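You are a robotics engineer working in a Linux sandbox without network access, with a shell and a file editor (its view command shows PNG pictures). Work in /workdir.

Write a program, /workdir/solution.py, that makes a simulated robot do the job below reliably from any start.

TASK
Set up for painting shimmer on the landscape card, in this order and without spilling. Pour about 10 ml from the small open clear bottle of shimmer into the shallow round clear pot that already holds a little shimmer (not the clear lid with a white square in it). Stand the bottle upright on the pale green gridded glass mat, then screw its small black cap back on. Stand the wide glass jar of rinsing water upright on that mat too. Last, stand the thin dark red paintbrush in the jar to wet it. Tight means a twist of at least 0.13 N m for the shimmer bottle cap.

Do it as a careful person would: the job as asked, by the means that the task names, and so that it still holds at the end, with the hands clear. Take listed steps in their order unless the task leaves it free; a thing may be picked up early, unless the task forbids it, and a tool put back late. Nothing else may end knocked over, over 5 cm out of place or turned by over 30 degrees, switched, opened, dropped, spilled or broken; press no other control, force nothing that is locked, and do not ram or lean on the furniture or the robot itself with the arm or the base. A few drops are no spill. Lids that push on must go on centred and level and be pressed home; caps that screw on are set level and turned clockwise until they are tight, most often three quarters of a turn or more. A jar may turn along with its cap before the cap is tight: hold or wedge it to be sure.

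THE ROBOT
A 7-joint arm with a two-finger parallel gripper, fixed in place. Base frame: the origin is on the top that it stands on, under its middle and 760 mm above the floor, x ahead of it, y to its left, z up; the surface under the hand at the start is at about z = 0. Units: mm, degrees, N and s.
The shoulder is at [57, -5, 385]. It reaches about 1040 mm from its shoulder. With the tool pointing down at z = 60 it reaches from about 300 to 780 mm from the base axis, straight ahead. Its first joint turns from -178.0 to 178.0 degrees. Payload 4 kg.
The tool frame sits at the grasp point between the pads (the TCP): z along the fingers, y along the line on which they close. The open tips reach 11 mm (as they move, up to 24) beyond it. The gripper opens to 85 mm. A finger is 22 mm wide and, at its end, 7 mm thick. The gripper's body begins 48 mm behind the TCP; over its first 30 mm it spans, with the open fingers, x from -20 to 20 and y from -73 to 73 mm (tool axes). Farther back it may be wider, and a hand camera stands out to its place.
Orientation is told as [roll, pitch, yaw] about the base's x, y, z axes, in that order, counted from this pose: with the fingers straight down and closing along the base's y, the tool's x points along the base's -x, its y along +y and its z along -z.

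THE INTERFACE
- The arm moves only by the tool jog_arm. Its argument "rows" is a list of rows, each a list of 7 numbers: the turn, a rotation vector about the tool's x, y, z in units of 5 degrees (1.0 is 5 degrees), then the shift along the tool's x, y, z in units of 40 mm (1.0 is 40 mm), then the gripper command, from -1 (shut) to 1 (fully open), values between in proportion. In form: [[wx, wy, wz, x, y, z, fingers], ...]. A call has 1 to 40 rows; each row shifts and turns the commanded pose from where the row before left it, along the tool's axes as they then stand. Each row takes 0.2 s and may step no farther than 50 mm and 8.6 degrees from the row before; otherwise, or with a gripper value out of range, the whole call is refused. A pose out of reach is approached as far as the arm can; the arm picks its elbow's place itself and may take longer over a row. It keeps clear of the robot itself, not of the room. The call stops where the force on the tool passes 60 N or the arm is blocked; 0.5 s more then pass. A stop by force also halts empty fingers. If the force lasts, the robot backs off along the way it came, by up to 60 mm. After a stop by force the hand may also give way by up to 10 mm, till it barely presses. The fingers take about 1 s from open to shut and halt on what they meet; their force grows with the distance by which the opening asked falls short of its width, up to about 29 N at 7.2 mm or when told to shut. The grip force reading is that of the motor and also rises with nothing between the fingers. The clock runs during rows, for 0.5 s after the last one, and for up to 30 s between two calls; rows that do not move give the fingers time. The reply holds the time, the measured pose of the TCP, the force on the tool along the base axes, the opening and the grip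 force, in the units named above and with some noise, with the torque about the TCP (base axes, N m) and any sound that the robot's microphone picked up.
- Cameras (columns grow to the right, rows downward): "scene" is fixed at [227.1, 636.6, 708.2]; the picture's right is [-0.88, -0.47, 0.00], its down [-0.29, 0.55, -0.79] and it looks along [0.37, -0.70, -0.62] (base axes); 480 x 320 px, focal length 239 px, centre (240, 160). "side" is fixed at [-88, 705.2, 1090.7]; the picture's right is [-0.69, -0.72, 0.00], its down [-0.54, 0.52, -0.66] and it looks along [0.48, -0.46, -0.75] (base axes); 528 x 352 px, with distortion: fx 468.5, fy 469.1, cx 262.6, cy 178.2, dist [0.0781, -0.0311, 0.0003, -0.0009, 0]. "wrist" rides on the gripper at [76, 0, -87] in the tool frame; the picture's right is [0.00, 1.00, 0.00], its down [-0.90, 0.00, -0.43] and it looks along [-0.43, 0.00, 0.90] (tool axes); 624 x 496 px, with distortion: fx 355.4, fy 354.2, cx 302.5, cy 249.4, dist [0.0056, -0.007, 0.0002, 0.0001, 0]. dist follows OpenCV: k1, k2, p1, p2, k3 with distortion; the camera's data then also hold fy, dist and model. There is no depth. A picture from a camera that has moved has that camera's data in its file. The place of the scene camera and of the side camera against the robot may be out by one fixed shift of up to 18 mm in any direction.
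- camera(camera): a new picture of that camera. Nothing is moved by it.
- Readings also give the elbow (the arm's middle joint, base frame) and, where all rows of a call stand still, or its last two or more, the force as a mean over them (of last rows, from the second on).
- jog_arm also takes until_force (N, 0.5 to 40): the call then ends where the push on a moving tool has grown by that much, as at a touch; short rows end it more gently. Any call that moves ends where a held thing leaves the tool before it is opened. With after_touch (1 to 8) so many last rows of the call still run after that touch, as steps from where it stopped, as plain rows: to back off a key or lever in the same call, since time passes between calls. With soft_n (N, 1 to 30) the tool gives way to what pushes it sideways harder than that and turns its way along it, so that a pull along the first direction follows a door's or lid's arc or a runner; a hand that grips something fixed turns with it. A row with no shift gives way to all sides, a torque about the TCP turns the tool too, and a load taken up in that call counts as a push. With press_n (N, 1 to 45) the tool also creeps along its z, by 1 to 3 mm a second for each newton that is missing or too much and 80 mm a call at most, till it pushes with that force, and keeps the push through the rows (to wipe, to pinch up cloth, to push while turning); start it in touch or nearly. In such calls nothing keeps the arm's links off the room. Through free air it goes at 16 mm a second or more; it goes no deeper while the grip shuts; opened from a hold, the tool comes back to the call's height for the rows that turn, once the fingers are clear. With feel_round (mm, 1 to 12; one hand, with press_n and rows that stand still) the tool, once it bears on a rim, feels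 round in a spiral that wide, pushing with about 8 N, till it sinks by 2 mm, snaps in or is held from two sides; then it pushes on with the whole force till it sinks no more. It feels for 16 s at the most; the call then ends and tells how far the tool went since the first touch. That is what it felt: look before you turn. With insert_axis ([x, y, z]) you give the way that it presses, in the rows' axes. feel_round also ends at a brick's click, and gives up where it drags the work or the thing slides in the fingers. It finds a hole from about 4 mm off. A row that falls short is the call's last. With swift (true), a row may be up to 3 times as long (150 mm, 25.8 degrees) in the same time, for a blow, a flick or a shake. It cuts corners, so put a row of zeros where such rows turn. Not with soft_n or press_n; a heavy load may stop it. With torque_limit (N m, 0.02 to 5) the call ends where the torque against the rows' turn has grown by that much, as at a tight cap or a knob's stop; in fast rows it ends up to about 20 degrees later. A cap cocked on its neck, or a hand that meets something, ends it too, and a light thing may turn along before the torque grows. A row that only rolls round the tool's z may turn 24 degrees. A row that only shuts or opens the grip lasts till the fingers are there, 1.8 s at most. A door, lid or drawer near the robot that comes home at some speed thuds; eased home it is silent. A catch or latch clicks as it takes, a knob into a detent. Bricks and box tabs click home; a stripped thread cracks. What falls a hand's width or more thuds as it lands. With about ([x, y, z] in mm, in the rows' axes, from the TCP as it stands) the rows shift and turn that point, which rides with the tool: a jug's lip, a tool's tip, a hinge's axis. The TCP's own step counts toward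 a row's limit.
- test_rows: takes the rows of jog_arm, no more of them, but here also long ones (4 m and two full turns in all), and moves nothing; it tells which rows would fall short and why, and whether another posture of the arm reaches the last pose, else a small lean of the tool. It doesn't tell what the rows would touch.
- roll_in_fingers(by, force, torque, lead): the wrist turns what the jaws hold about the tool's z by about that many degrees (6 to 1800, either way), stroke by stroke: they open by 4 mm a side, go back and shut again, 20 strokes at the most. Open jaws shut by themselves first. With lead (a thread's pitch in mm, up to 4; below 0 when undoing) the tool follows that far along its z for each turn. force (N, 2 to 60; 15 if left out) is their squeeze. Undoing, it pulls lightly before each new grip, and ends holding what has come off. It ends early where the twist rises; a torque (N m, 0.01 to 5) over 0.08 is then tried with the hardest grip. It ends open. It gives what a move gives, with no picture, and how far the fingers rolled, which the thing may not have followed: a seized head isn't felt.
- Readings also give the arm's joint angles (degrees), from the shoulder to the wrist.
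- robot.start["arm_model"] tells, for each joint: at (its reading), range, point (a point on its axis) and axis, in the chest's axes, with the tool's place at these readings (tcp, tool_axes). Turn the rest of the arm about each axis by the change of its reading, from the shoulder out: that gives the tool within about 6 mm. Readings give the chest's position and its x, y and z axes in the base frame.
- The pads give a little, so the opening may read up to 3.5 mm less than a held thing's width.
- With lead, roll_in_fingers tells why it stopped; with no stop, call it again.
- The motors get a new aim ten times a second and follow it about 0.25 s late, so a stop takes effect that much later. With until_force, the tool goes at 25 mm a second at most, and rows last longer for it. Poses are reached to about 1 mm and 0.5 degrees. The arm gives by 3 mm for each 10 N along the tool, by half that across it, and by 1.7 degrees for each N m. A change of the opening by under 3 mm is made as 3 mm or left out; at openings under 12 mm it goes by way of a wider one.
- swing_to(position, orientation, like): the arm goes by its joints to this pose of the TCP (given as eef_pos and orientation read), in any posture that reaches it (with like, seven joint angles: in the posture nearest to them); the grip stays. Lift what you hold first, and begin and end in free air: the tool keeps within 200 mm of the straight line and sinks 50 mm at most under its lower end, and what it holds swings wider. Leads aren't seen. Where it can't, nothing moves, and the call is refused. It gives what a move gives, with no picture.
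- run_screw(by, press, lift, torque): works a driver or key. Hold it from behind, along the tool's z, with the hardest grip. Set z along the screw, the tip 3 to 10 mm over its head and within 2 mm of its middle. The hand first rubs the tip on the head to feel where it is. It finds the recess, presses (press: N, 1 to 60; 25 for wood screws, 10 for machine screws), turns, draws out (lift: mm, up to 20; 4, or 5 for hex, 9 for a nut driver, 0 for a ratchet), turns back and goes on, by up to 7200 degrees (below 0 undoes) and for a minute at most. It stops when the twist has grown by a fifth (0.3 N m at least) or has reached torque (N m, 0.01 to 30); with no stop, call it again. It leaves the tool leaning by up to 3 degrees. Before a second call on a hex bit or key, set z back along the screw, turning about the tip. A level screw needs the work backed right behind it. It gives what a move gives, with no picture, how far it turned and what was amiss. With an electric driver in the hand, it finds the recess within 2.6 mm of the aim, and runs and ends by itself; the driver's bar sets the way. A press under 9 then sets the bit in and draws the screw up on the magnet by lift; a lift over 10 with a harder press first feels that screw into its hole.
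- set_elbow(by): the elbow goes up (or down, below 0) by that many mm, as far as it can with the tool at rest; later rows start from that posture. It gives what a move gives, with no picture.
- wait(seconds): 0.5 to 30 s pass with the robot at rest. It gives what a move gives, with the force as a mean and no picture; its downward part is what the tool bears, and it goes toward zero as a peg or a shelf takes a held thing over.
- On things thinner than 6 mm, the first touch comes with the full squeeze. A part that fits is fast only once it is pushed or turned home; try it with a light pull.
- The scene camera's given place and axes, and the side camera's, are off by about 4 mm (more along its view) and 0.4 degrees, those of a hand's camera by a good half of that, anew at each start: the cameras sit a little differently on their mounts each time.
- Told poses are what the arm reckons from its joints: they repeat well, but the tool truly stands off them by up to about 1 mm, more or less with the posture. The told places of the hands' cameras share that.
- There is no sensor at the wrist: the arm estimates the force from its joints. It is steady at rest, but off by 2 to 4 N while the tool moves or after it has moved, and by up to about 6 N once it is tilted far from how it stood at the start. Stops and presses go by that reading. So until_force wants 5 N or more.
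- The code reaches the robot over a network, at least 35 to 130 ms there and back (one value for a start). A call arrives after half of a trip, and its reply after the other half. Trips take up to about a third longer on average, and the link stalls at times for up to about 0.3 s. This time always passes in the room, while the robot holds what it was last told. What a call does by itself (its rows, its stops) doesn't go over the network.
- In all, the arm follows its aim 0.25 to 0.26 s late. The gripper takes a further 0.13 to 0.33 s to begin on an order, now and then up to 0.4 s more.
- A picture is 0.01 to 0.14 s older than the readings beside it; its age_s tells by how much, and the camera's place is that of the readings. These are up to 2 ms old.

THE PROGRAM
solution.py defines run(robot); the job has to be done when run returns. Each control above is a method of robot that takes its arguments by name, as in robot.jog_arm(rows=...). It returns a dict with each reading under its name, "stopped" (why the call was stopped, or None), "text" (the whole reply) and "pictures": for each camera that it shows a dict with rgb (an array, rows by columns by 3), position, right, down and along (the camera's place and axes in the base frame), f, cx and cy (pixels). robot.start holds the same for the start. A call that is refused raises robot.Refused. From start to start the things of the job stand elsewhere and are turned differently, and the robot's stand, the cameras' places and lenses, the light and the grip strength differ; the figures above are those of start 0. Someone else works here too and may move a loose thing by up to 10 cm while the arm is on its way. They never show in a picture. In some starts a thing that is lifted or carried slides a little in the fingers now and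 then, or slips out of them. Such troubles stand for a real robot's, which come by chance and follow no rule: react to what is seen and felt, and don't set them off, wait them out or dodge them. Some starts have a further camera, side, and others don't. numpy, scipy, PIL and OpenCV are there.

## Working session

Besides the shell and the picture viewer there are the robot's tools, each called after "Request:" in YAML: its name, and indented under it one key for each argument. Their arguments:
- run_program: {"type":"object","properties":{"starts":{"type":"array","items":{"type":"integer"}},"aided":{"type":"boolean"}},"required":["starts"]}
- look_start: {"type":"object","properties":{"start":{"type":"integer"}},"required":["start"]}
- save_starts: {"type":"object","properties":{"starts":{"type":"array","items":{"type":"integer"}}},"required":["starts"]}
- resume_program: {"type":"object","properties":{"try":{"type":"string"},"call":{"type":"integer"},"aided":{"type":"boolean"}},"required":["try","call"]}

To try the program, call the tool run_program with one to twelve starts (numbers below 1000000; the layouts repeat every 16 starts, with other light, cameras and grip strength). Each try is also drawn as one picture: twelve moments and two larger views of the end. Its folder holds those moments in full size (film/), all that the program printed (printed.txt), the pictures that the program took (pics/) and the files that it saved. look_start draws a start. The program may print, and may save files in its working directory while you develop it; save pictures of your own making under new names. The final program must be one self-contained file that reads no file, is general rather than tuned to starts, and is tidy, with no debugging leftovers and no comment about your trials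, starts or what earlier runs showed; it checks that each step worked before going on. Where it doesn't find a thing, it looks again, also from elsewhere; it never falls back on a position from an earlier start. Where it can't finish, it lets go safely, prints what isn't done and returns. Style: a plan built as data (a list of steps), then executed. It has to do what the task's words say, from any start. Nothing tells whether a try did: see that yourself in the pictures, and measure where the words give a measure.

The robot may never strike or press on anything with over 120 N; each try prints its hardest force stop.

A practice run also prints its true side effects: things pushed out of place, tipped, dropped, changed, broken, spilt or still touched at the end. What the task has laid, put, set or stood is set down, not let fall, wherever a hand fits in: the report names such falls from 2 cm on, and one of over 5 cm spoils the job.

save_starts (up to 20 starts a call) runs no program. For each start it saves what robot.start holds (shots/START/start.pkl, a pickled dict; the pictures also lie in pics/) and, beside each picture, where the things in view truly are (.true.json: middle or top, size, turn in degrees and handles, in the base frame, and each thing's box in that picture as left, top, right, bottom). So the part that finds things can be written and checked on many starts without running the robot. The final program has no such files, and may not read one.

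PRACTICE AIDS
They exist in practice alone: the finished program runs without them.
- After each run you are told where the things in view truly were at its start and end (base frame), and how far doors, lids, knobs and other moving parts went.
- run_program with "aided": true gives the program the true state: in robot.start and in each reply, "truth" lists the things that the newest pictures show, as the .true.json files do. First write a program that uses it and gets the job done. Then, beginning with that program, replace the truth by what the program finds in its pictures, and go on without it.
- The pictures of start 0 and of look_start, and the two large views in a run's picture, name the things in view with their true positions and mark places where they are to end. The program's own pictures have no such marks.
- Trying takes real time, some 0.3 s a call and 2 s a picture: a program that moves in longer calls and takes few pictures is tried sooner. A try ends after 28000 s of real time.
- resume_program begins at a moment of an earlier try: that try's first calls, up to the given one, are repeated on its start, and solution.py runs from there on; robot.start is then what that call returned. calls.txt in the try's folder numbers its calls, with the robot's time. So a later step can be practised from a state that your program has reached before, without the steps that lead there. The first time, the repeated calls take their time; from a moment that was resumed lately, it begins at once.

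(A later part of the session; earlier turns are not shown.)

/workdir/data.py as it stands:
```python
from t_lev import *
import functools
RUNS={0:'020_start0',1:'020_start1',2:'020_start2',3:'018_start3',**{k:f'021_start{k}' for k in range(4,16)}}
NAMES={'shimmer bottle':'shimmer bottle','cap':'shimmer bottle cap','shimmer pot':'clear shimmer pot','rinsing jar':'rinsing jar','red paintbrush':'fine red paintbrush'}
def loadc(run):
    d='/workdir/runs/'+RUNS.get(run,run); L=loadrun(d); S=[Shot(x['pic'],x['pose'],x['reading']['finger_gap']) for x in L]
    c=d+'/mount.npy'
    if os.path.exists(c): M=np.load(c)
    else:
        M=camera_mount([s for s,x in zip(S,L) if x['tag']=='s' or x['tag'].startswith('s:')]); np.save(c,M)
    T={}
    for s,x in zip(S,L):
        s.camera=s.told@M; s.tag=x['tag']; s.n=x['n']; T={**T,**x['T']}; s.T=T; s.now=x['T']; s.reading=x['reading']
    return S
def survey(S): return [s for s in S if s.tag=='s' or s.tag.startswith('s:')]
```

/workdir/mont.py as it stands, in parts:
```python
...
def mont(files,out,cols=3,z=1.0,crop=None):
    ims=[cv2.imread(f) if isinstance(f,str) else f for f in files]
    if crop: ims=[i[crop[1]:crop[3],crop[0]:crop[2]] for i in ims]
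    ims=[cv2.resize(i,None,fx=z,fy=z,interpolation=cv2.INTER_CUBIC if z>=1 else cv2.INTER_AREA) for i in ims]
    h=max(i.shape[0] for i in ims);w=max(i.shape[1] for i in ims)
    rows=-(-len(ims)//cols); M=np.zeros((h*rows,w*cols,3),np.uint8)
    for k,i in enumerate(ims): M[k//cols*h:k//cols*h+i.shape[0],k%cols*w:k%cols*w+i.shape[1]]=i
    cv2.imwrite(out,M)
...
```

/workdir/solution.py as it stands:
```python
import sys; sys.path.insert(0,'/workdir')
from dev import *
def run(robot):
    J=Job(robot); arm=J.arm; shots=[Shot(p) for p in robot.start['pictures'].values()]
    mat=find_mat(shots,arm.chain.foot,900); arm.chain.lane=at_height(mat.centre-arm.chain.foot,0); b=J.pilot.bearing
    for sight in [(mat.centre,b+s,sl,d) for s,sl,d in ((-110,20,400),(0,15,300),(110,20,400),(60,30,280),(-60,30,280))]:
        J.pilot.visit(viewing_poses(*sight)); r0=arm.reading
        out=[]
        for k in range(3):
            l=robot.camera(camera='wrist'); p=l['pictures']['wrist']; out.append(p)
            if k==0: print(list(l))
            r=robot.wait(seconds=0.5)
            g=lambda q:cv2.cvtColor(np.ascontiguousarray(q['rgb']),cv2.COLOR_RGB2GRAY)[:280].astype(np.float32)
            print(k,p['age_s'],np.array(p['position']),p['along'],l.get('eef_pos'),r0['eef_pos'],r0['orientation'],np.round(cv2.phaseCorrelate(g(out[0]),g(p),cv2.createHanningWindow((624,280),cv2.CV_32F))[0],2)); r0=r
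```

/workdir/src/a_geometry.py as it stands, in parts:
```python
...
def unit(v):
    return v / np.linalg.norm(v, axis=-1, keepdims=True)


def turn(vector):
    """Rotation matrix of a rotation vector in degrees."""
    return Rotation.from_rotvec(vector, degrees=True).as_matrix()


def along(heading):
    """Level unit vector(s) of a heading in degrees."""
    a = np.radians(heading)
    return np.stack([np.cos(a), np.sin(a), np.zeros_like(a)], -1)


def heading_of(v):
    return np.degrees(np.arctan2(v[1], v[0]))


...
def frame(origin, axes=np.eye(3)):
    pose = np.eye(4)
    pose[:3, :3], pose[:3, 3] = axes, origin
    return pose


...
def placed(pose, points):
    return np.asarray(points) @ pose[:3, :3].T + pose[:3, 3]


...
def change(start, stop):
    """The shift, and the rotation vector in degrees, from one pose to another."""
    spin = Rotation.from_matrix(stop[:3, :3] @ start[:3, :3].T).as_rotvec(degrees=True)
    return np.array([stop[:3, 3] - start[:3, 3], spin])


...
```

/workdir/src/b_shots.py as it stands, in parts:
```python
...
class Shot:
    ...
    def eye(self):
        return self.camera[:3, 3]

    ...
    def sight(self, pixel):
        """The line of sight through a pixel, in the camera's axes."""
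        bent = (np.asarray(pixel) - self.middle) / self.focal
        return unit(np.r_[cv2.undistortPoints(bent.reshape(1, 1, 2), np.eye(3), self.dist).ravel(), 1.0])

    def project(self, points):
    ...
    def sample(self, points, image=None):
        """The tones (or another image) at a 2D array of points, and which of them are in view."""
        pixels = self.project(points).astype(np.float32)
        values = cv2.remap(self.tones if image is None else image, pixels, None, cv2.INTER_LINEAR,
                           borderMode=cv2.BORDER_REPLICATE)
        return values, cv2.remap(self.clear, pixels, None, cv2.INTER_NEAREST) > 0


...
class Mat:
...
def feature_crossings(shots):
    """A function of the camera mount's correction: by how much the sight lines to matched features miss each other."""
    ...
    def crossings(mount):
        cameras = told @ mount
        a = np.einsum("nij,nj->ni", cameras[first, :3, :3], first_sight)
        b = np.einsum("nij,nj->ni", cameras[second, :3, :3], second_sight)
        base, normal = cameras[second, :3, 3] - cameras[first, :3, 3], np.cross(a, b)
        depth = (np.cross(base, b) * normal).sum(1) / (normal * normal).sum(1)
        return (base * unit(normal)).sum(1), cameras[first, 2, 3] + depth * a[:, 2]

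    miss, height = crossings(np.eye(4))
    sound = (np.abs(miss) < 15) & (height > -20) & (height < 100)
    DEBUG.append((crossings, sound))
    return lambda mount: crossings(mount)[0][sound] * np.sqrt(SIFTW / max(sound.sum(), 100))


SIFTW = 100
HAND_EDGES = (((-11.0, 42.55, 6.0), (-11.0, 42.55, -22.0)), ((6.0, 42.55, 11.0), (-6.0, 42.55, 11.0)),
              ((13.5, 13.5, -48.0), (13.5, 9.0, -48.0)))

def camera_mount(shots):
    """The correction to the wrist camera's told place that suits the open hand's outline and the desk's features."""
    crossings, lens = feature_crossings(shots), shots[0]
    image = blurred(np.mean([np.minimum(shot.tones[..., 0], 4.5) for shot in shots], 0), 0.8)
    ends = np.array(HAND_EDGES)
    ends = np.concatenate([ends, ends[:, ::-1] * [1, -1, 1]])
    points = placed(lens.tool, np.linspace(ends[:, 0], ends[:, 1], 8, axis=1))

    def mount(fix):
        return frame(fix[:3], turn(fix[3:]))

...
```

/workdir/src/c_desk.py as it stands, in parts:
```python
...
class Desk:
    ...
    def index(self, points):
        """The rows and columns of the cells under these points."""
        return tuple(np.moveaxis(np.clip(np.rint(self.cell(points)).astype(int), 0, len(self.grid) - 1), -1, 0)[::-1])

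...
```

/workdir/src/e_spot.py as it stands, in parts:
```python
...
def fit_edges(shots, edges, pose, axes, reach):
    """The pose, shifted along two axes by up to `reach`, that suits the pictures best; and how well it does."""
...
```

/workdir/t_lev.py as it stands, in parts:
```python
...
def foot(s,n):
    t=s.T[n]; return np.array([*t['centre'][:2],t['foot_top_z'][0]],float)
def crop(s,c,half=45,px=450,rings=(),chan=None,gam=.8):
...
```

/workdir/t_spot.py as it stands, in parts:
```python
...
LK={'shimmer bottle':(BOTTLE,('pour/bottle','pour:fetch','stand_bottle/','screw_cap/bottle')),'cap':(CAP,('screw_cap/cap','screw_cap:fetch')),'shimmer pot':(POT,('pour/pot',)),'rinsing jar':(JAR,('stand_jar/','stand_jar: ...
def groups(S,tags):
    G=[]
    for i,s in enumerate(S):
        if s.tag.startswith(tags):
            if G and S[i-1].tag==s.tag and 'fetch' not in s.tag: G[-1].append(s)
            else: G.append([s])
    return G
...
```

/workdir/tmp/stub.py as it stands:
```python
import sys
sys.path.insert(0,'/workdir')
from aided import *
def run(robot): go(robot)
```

Request:
run_program:
  starts: [10]
  aided: true

```text
start 10: the program ran to its end; ended at 59 s after 41 calls; force stops 0; side effects: none; picture: runs/022_start10/film.png
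truly, at the start (base frame, mm): shimmer bottle middle [678.0, 511.0, 37.0], turned 167.0 degrees; clear shimmer pot middle [432.0, 184.0, 15.0], turned 109.0 degrees; glass craft mat middle [333.0, 290.0, 3.0], turned 0.0 degrees; rinsing jar middle [270.0, 643.0, 37.0], turned -34.0 degrees; fine red paintbrush middle [290.0, 159.0, 7.0], turned 18.0 degrees; shimmer bottle cap middle [450.0, 30.0, 7.0], turned 0.0 degrees; red rubber stamp strip middle [594.0, 277.0, 2.0], turned -9.0 degrees; cloud stencil pack middle [574.0, 272.0, 4.0], turned 9.0 degrees; navy card middle [770.0, 190.0, 0.0], turned 86.0 degrees
truly, at the end (base frame, mm): shimmer bottle middle [678.0, 511.0, 37.0], turned 167.0 degrees; clear shimmer pot middle [432.0, 184.0, 15.0], turned 109.0 degrees; glass craft mat middle [333.0, 290.0, 3.0], turned 0.0 degrees; rinsing jar middle [270.0, 643.0, 37.0], turned -34.0 degrees; fine red paintbrush middle [290.0, 159.0, 7.0], turned 18.0 degrees; landscape card middle [388.0, 298.0, 7.0], turned -46.0 degrees; ochre pastel lid middle [73.0, 351.0, 12.0], turned 86.0 degrees; ochre pastel pan middle [73.0, 351.0, 7.0], turned 86.0 degrees; white mixing cup middle [365.0, 525.0, 20.0], turned 0.0 degrees; peach pastel lid middle [67.0, 442.0, 12.0], turned 103.0 degrees; peach pastel pan middle [67.0, 442.0, 7.0], turned 103.0 degrees; empty cellophane sleeve middle [1.0, 242.0, 1.0], its own corners [[-24.0, 169.0, 0.0], [58.0, 189.0, 1.0], [26.0, 315.0, 2.0], [-56.0, 295.0, 2.0]], 100% lying open; blue paintbrush middle [80.0, 523.0, 9.0], turned 0.0 degrees; cloud stencil pack middle [574.0, 272.0, 4.0], turned 9.0 degrees; white brush tray middle [80.0, 545.0, 7.0], turned 0.0 degrees; yellow paintbrush middle [80.0, 560.0, 8.0], turned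 0.0 degrees
['stopped', 'text', 'taken', 'truth', 'pictures']
0 0.032 [252.6 423.3 379.8] [ 0.2655 -0.4716 -0.841 ] None [294.5, 349.2, 304.1] [0.0, -7.3, -60.4] [0.5 0. ]
1 0.034 [252.8 423.1 379.8] [ 0.2653 -0.4714 -0.8411] None [294.8, 348.8, 304.0] [0.0, -7.3, -60.5] [ 0.5 -0.1]
2 0.027 [252.8 423.1 379.8] [ 0.2652 -0.4714 -0.8411] None [294.8, 348.8, 304.0] [0.0, -7.3, -60.5] [ 0.52 -0.1 ]
['stopped', 'text', 'taken', 'truth', 'pictures']
0 0.054 [270.3 244.5 292.9] [ 0.3025  0.3585 -0.8833] None [321.3, 306.2, 210.5] [0.1, -2.5, 49.7] [0.5 0. ]
1 0.039 [270.3 244.7 293.1] [ 0.3034  0.3583 -0.883 ] None [321.4, 306.4, 210.8] [0.1, -2.5, 49.6] [ 0.67 -0.37]
2 0.035 [270.3 244.7 293.1] [ 0.3033  0.3583 -0.8831] None [321.4, 306.4, 210.7] [0.1, -2.5, 49.6] [ 0.65 -0.34]
['stopped', 'text', 'taken', 'truth', 'pictures']
0 0.046 [449.6 256.2 379.8] [-0.1209  0.0423 -0.9917] None [464.7, 251.2, 267.0] [-0.1, 32.8, -20.2] [0.5 0. ]
1 0.035 [449.4 256.3 379.9] [-0.12    0.0421 -0.9918] None [464.5, 251.4, 267.0] [-0.1, 32.8, -20.1] [ 0.54 -0.05]
2 0.044 [449.4 256.3 379.9] [-0.1201  0.0421 -0.9918] None [464.5, 251.4, 267.0] [-0.1, 32.8, -20.1] [ 0.54 -0.03]
['stopped', 'text', 'taken', 'truth', 'pictures']
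0 0.025 [367.  171.9 245.8] [-0.2275  0.6434 -0.731 ] None [333.4, 265.2, 186.7] [0.0, -17.6, 109.6] [0.5 0. ]
1 0.047 [367.  172.2 246. ] [-0.2269  0.6433 -0.7312] None [333.5, 265.6, 187.0] [-0.1, -17.5, 109.6] [ 1.09 -0.22]
2 0.023 [367.  172.2 246. ] [-0.227   0.6433 -0.7312] None [333.5, 265.6, 187.0] [-0.1, -17.5, 109.6] [ 0.77 -0.26]
['stopped', 'text', 'taken', 'truth', 'pictures']
0 0.055 [182.6 329.1 246.8] [ 0.6675 -0.1256 -0.7339] None [278.4, 312.1, 187.2] [-0.2, -17.3, -10.4] [0.5 0. ]
1 0.044 [182.9 329.2 247. ] [ 0.6673 -0.1255 -0.7341] None [278.9, 312.3, 187.5] [-0.1, -17.3, -10.4] [ 0.3  -0.36]
2 0.04 [182.9 329.2 247. ] [ 0.6673 -0.1255 -0.7341] None [278.9, 312.3, 187.5] [-0.1, -17.3, -10.4] [ 0.3  -0.32]
```

```bash
cd /workdir && cp tmp/stub.py solution.py && python - <<'EOF'
s=open('src/b_shots.py').read()
s=s.replace('''    DEBUG.append((crossings, sound))
    return lambda mount: crossings(mount)[0][sound] * np.sqrt(SIFTW / max(sound.sum(), 100))


SIFTW = 100
''','''    _, pair, counts = np.unique(first * len(shots) + second, return_inverse=True, return_counts=True)
    DEBUG.append((crossings, sound))
    return lambda mount: (crossings(mount)[0] / np.sqrt(counts[pair] + 8))[sound]


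''')
a=s.index('HAND_EDGES = '); b=s.index('def camera_mount')
s=s[:a]+'''HAND_EDGES = (((-11.0, 42.55, 5.0), (-11.0, 42.55, -20.0)), ((6.0, 42.55, 10.0), (-6.0, 42.55, 10.0)),
              ((-3.0, 61.0, -21.5), (-3.0, 54.5, -5.5)), ((-13.0, 79.0, -24.5), (-13.0, 75.0, -22.5)))


'''+s[b:]
open('src/b_shots.py','w').write(s)
EOF
python - <<'EOF'
from data import *
S=survey(loadc(13)); s=S[0]; s.camera=s.told@frame([.4,-.39,.68],turn([-.12,.29,-.11])); inv=np.linalg.inv(s.tool); e=placed(inv,s.eye)
def bp(px,x=None,y=None):
    d=inv[:3,:3]@s.camera[:3,:3]@s.sight(np.array(px,float)); t=(x-e[0])/d[0] if x is not None else (y-e[1])/d[1]; return (e+t*d).round(1)
for px in [(421,350),(461,443),(427,305),(420,338),(483,383),(440,303)]: print(px,bp(px,y=42.55))
for px in [(500,355),(519,381),(568,412),(590,417),(470,321),(487,337)]: print(px,bp(px,x=5),bp(px,x=7),bp(px,x=0))
EOF
```

```text
(421, 350) [-9.4 42.6 10.7]
(461, 443) [-10.1  42.6 -24.2]
(427, 305) [ 8.2 42.6 12.6]
(420, 338) [-6.3 42.5 13.3]
(483, 383) [ 12.8  42.6 -25.6]
(440, 303) [15.1 42.6  3.7]
(500, 355) [ 5.  57.4 -7.7] [ 7.  55.8 -9.9] [-0.  61.4 -2.2]
(519, 381) [  5.   57.5 -17.5] [  7.   55.9 -19.4] [  0.   61.5 -12.6]
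(568, 412) [  5.   63.9 -27.1] [  7.   62.1 -28.8] [  0.   68.3 -22.9]
(590, 417) [  5.   68.1 -28.5] [  7.   66.2 -30.1] [  0.   72.9 -24.5]
(470, 321) [ 5.  55.7  8.1] [ 7.  54.1  5.5] [ 0.  59.5 14.8]
(487, 337) [ 5.  57.4  0.2] [ 7.  55.8 -2.3] [ 0.  61.4  6.2]
```

```bash
cd /workdir && cat > t_bundle.py <<'EOF'
from data import *
import dev
np.set_printoptions(suppress=True,linewidth=200)
E=np.array([((-11.0, 42.55, 5.0), (-11.0, 42.55, -20.0)), ((6.0, 42.55, 11.0), (-6.0, 42.55, 11.0)), ((5, 57.4, -16), (5, 57.4, -9)), ((5, 67.5, -28.3), (5, 64.5, -27.3))])
AX=[0,2,1,2]
R=[survey(loadc(k)) for k in RUNS]
for it in range(2):
    dev.HAND_EDGES=E; D=[]
    for S in R:
        DEBUG.clear(); M=camera_mount(S); f=feature_crossings(S); D.append((S[0],change(np.eye(4),M).ravel(),f,DEBUG[1][1],DEBUG[1][2]))
    def ends(g):
        e=E.copy()
        for i,a in enumerate(AX): e[i,:,a]+=g[2*i:2*i+2]
        return e
    def res(v,parts=False):
        e=ends(v[:8]); e=np.concatenate([e,e[:,::-1]*[1,-1,1]]); out=[]; o2=[]
        for k,(lens,_,f,sharp,pts) in enumerate(D):
            fix=v[8+6*k:14+6*k]; M=frame(fix[:3],turn(fix[3:])); lens.camera=lens.told@M; p=lens.project(placed(lens.tool,e)); n=unit(p[:,1:]-p[:,:1])[...,::-1]*[-1,1]
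            r=((pts-p[:,:1])*n).sum(2); o2.append(np.where(sharp.reshape(r.shape),r,np.nan)); out+=[r.ravel()[sharp],f(M),fix[:3]/2.2,fix[3:]/.22]
        return o2 if parts else np.concatenate(out)
    v=optimize.least_squares(res,np.r_[np.zeros(8),np.concatenate([d[1] for d in D])],loss='soft_l1',max_nfev=12).x
    E=ends(v[:8]); print(E.round(2).tolist()); F=v[8:].reshape(-1,6); print(F.mean(0).round(2),F.std(0).round(2))
for k,r in enumerate(res(v,True)): print(k,F[k].round(2),np.nanmedian(r,1).round(1),np.isfinite(r).sum())
EOF
time python t_bundle.py 2>&1 | grep -v Warn
```

```text
[[[-10.56, 42.55, 5.0], [-10.66, 42.55, -20.0]], [[6.0, 42.55, 9.6], [-6.0, 42.55, 9.6]], [[5.0, 57.47, -16.0], [5.0, 57.48, -9.0]], [[5.0, 67.5, -31.6], [5.0, 64.5, -30.6]]]
[-0.26  0.47  0.19 -0.05  0.04 -0.09] [1.44 1.53 2.38 0.13 0.17 0.16]
[[[-10.58, 42.55, 5.0], [-10.69, 42.55, -20.0]], [[6.0, 42.55, 10.29], [-6.0, 42.55, 10.24]], [[5.0, 57.49, -16.0], [5.0, 57.34, -9.0]], [[5.0, 67.5, -31.67], [5.0, 64.5, -30.67]]]
[-0.26  0.53  0.18 -0.05  0.04 -0.09] [1.41 1.54 2.38 0.13 0.17 0.16]
0 [-1.12 -0.17 -0.72 -0.16 -0.16  0.05] [ 0.  -0.7  0.3  0.3 -0.1 -0.8  0.1  0.1] 64
1 [-0.91  1.06 -2.44 -0.16  0.25  0.15] [ 0.1 -0.6  0.4  0.4  0.1 -0.8  0.2 -0. ] 64
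2 [ 1.32  1.05  3.41 -0.16  0.14 -0.09] [-0.2 -1.   0.1  0.   0.  -1.1  0.1  1. ] 64
3 [-1.57 -3.69  0.77 -0.07 -0.08 -0.25] [ 0.2 -0.6  0.6 -0.   0.1 -0.5  0.4  0.3] 64
4 [-0.22  1.31 -2.03  0.05  0.38 -0.29] [-0.  -0.9  0.2 -0.2 -0.  -0.7  0.2  0.4] 64
5 [ 1.73  0.59 -2.11 -0.05 -0.11 -0.08] [-0.4 -0.9 -0.3  0.3 -0.5 -0.9 -0.2  0.2] 64
6 [-0.68  2.07 -0.27 -0.06  0.01 -0.23] [ 0.2 -0.8  0.4  0.1  0.2 -0.7  0.3  0.3] 64
7 [ 0.67 -1.07  2.98 -0.    0.1  -0.01] [-0.5 -0.9 -0.  -0.1 -0.3 -0.9 -0.1  0.6] 64
8 [ 1.36  1.37 -2.05 -0.09 -0.02 -0.27] [ 0.2 -0.8  0.3  0.1  0.3 -0.8  0.3  0.3] 64
9 [ 0.05  1.96 -0.52  0.23  0.15 -0.21] [ 0.1 -0.8  0.3  0.3  0.2 -0.8  0.3  0.1] 64
10 [ 0.66  2.13 -1.87 -0.36 -0.17  0.07] [ 0.4 -0.9  0.4  0.   0.4 -0.7  0.4  0.4] 64
11 [-3.42 -0.08  0.6  -0.12 -0.22 -0.24] [-0.5 -1.  -0.2  0.2 -0.6 -1.1 -0.5  0.4] 64
12 [ 0.3  -1.63 -0.58  0.11  0.1  -0.24] [-0.3 -0.8  0.  -0.1 -0.3 -0.6  0.   0.5] 64
13 [ 0.66  1.41 -1.62  0.05  0.21 -0.08] [ 0.1 -0.8  0.3  0.1  0.1 -0.7  0.4  0.2] 64
14 [-0.06  2.    4.9   0.07  0.11  0.23] [-0.1 -0.9  0.3  0.1  0.  -1.   0.1  0.7] 64
15 [-2.86  0.08  4.45 -0.07 -0.12 -0.01] [-0.1 -1.   0.2 -0.1 -0.3 -0.8 -0.1  0.5] 64
real	1m11.567s
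user	1m26.559s
sys	0m5.733s
```

```bash
cd /workdir && python - <<'EOF'
s=open('src/b_shots.py').read()
a=s.index('HAND_EDGES = '); b=s.index('def camera_mount')
s=s[:a]+'''HAND_EDGES = (((-10.8, 42.55, 5.0), (-10.8, 42.55, -20.0)), ((6.0, 42.55, 11.2), (-6.0, 42.55, 11.2)),
              ((5.0, 57.4, -16.0), (5.0, 57.4, -9.0)), ((5.0, 67.5, -31.6), (5.0, 64.5, -30.6)))


'''+s[b:]
open('src/b_shots.py','w').write(s)
EOF
cat > t_mount.py <<'EOF'
from data import *
np.set_printoptions(suppress=True,linewidth=200)
F=[];Rs=[]
for k in RUNS:
    S=survey(loadc(k)); DEBUG.clear(); M=camera_mount(S); res,sharp,pts=DEBUG[-1]; cr,sound=DEBUG[0]; m,h=cr(M); h=h[sound]; np.save(f'runs/{RUNS[k]}/mount.npy',M)
    F.append(change(np.eye(4),M).ravel()); Rs.append(np.median(res,1))
    print(k,F[-1].round(2),Rs[-1].round(1),sharp.sum(),'miss',np.median(np.abs(m[sound])).round(2),sound.sum(),'h',np.median(h[(h>2.5)&(h<12)]).round(1))
print(np.mean(F,0).round(2),np.mean(Rs,0).round(2))
EOF
python t_mount.py
cat > t_err.py <<'EOF'
from t_spot import *
np.set_printoptions(suppress=True,linewidth=200)
A={}
for k in RUNS:
    S=loadc(k); row=[]
    for name,(lk,tags) in LK.items():
        if lk is None: continue
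        for G in groups(S,tags):
            f=foot(G[-1],NAMES[name]); f[2]=5*(f[2]>2.5)
            if G[-1].T[NAMES[name]]['tilt']>2: continue
            p,m=fit_edges(G,lk.edges,frame(f),np.eye(3)[:2],6); e=p[:3,3]-f; row.append(e[:2].round(1).tolist())
            v=along(heading_of(f-G[0].eye)); A.setdefault((name,G[0].tag.replace(':view',':close_views')),[]).append([e[0],e[1],e@v,e@np.cross(UP,v),m])
    print(k,row)
for key,v in A.items(): print(key,len(v),np.mean(v,0).round(2),np.std(v,0).round(2))
EOF
python t_err.py
```

```text
0 [-1.12 -0.11 -0.31 -0.13 -0.17  0.05] [-0.1  0.6  0.2 -0.3 -0.   0.7  0.3 -0.2] 64 miss 0.47 604 h 5.7
1 [-0.94  1.18 -2.02 -0.09  0.26  0.14] [-0.2  0.5  0.2 -0.4 -0.1  0.7  0.3 -0. ] 64 miss 0.62 475 h 4.9
2 [ 1.32  1.11  3.76 -0.13  0.14 -0.1 ] [ 0.1  1.   0.3 -0.  -0.1  1.   0.4 -1.4] 64 miss 0.51 769 h 5.7
3 [-1.6  -3.53  1.19  0.02 -0.08 -0.26] [-0.3  0.4 -0.1 -0.  -0.2  0.4  0.1 -0.3] 64 miss 0.43 433 h 5.3
4 [-0.23  1.36 -1.62  0.08  0.4  -0.29] [ 0.   0.8  0.3  0.1 -0.1  0.5  0.4 -0.5] 64 miss 0.6 520 h 6.1
5 [ 1.75  0.72 -1.71  0.01 -0.11 -0.07] [ 0.4  0.9  0.7 -0.3  0.3  0.8  0.7 -0.3] 64 miss 0.53 783 h 5.2
6 [-0.69  2.18  0.11  0.01  0.01 -0.23] [-0.2  0.6  0.1 -0.1 -0.2  0.6  0.2 -0.4] 64 miss 0.38 459 h 5.0
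7 [ 0.67 -0.92  3.37  0.08  0.11 -0.01] [ 0.4  0.7  0.5  0.   0.1  0.8  0.7 -1.2] 64 miss 0.52 687 h 4.1
8 [ 1.36  1.43 -1.64 -0.05 -0.02 -0.26] [-0.2  0.8  0.1 -0.1 -0.5  0.6  0.1 -0.4] 64 miss 0.37 520 h 5.3
9 [ 0.04  2.04 -0.1   0.28  0.15 -0.21] [-0.2  0.7  0.2 -0.4 -0.3  0.6  0.1 -0.2] 64 miss 0.32 618 h 5.1
10 [ 0.72  2.21 -1.45 -0.31 -0.18  0.08] [-0.4  0.8  0.  -0.1 -0.6  0.5  0.  -0.5] 64 miss 1.78 400 h 4.6
11 [-3.43 -0.01  0.98 -0.09 -0.22 -0.26] [ 0.5  0.8  0.7 -0.3  0.4  1.   1.  -0.3] 64 miss 0.37 730 h 6.0
12 [ 0.33 -1.49 -0.2   0.19  0.09 -0.23] [ 0.3  0.7  0.5  0.1  0.1  0.5  0.5 -0.6] 64 miss 0.41 590 h 5.4
13 [ 0.65  1.54 -1.24  0.14  0.22 -0.08] [-0.2  0.6  0.2 -0.1 -0.2  0.6  0.2 -0.3] 64 miss 0.38 501 h 5.5
14 [-0.06  2.06  5.26  0.11  0.11  0.23] [ 0.   0.8  0.2 -0.1 -0.2  0.8  0.3 -1.3] 64 miss 0.57 767 h 5.3
15 [-2.84  0.16  4.82 -0.04 -0.12 -0.  ] [ 0.1  1.   0.3  0.1  0.2  0.6  0.7 -0.5] 64 miss 0.63 857 h 4.1
[-0.26  0.62  0.58  0.01  0.04 -0.09] [-0.01  0.73  0.27 -0.12 -0.09  0.66  0.37 -0.53]
0 [[0.0, -0.2], [1.0, -0.5], [0.8, 1.0], [0.0, 0.5], [-0.2, -0.5], [-0.5, -1.0], [-0.5, 0.5], [0.5, 0.5], [0.8, -0.2]]
1 [[-0.2, 0.2], [0.5, 0.5], [0.5, 1.0], [0.0, 1.0], [0.0, -0.5], [0.2, 0.0], [-0.2, -0.5], [0.0, 1.2], [0.2, 0.2], [0.8, 1.0]]
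2 [[0.5, 1.2], [-0.2, 1.0], [-0.8, 2.0], [0.5, 0.2], [1.0, 1.2], [-0.8, 1.0], [0.0, 1.2], [-0.5, 2.5], [-1.5, 0.5], [-1.8, 1.5]]
3 [[0.2, 0.5], [0.2, -0.2], [-0.5, 1.2], [-0.2, 2.8], [-0.2, 0.2], [-0.8, 0.8], [0.0, 0.2], [0.2, 2.0], [-0.2, 1.0], [0.5, 1.0], [0.0, 1.0]]
4 [[0.5, -0.8], [0.8, 0.0], [1.2, 0.0], [0.8, 1.0], [-0.2, 1.0], [-0.5, 0.2], [0.8, 0.5]]
5 [[0.8, 0.8], [2.0, 0.8], [-0.2, -0.5], [0.5, 0.0], [0.0, 1.2]]
6 [[0.0, 0.2], [0.2, 0.2], [0.2, 0.5], [0.5, 0.5], [0.2, -0.5]]
7 [[0.5, 0.0], [-0.2, -0.2], [0.5, 0.2], [0.2, 1.0], [0.5, 0.2], [0.2, 0.2], [-1.5, -0.2], [1.0, 1.0], [-0.2, -0.2]]
8 [[1.0, 0.5], [0.5, 0.5], [0.0, 0.5], [-0.8, 0.2], [0.8, 0.5], [1.2, 0.2], [0.5, -0.2], [-0.8, 1.2], [0.5, -0.2], [1.5, 0.5], [0.8, 0.8]]
9 [[0.0, 0.2], [0.0, 0.0], [-0.2, 0.5], [-0.2, 0.8], [0.2, 0.5], [0.2, -0.2], [-1.5, 0.5], [-0.2, 1.0], [-1.0, 0.5], [0.5, 1.5], [1.5, 1.0]]
10 [[-0.2, -1.8], [0.5, -3.5], [0.2, -1.0], [0.5, 0.5], [-1.8, 1.2], [0.5, -1.0], [0.0, -0.2], [1.0, 0.8], [1.2, -1.8], [0.8, 1.5], [2.2, 1.0]]
11 [[0.0, -0.2], [0.0, -0.5], [-0.5, 0.0], [-0.5, 0.5], [-0.2, 0.5], [0.0, -0.8], [-0.5, -0.5], [-0.2, 0.5], [0.2, -0.2], [0.8, 0.8], [0.2, 1.2]]
12 [[0.5, 0.2], [-0.2, 0.2], [0.0, 1.5], [-1.2, 1.2], [0.0, 1.0], [0.2, 0.5], [1.5, 0.5], [-0.2, 1.5], [0.2, 0.5], [0.2, 2.2], [-1.0, 1.2]]
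13 [[0.5, 0.8], [0.8, -0.2], [1.2, 0.2], [1.0, 0.0], [0.5, -0.2], [0.8, 0.2], [0.0, 0.0], [1.2, 1.0], [0.8, 0.2], [-0.5, 0.8], [-0.8, 1.0]]
14 [[1.2, 0.2], [0.8, 0.2], [-0.5, 1.8], [-2.8, 1.8], [0.0, 1.0], [-0.8, 0.2], [0.0, -0.5], [0.2, 1.5], [-0.8, 0.0], [-0.2, 2.2], [-0.5, 2.2]]
15 [[1.5, -1.0], [1.0, -0.5], [1.8, -0.8], [0.5, 1.0], [0.5, 1.0], [0.0, 0.0], [0.2, -1.0], [1.0, 1.5], [1.5, 0.2], [0.2, 1.8], [0.8, 1.2]]
('shimmer bottle', 'pour/bottle:close_views') 16 [ 0.42  0.06  0.49 -0.18  1.1 ] [0.5  0.72 0.4  0.71 0.04]
('shimmer bottle', 'pour:fetch') 16 [ 0.47 -0.14  0.28 -0.38  1.16] [0.57 0.97 0.74 0.86 0.05]
('shimmer bottle', 'stand_bottle/bottle:close_views') 16 [0.23 0.52 0.19 0.56 0.6 ] [0.7  0.84 0.74 0.79 0.07]
('shimmer bottle', 'screw_cap/bottle:close_views') 14 [-0.16  0.89 -0.1   0.52  0.56] [0.93 0.68 1.03 0.9  0.09]
('cap', 'screw_cap/cap:close_views') 16 [ 0.11  0.48 -0.41 -0.09  1.05] [0.61 0.56 0.58 0.65 0.01]
('cap', 'screw_cap:fetch') 14 [ 0.02  0.04 -0.06 -0.13  1.1 ] [0.59 0.58 0.61 0.54 0.01]
('shimmer pot', 'pour/pot:close_views') 16 [-0.06  0.06 -0.08  0.01  0.81] [0.72 0.63 0.75 0.59 0.05]
('rinsing jar', 'stand_jar/jar:close_views') 24 [0.25 1.29 0.72 0.43 0.72] [0.72 0.56 0.87 1.05 0.1 ]
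('rinsing jar', 'stand_jar:fetch') 13 [ 0.13  0.04  0.09 -0.2   1.06] [0.84 0.63 0.57 0.86 0.17]
('rinsing jar', 'wet_brush/jar:close_views') 9 [0.36 1.19 0.78 0.33 0.6 ] [1.01 0.4  0.85 1.14 0.06]
```

```bash
cd /workdir && sed -i 's/(6.0, 42.55, 11.2), (-6.0, 42.55, 11.2)/(6.0, 42.55, 10.8), (-6.0, 42.55, 10.8)/' src/b_shots.py && python t_mount.py | tail -1; python - <<'EOF'
from data import *
ims=[]
for ch in (None,1):
  for k in (7,8,10,12,15):
    s=[s for s in loadc(k) if s.tag.startswith('pour/pot')][0]; ims.append(crop(s,foot(s,'clear shimmer pot')+10*UP,55,260,chan=ch))
  s=survey(loadc(1))[1]
  for s in survey(loadc(1)):
    c=foot(s,'clear pot lid') if 'clear pot lid' in s.T else None
    if c is not None and s.sample(c[None,None])[1][0,0]: best=s
  ims.append(crop(best,foot(best,'clear pot lid'),55,260,chan=ch))
mont(ims,'tmp/m.png',6)
EOF
```

```text
[-0.27  0.58  0.46 -0.02  0.04 -0.1 ] [ 0.08  0.34  0.14 -0.01  0.    0.31  0.22 -0.37]
```

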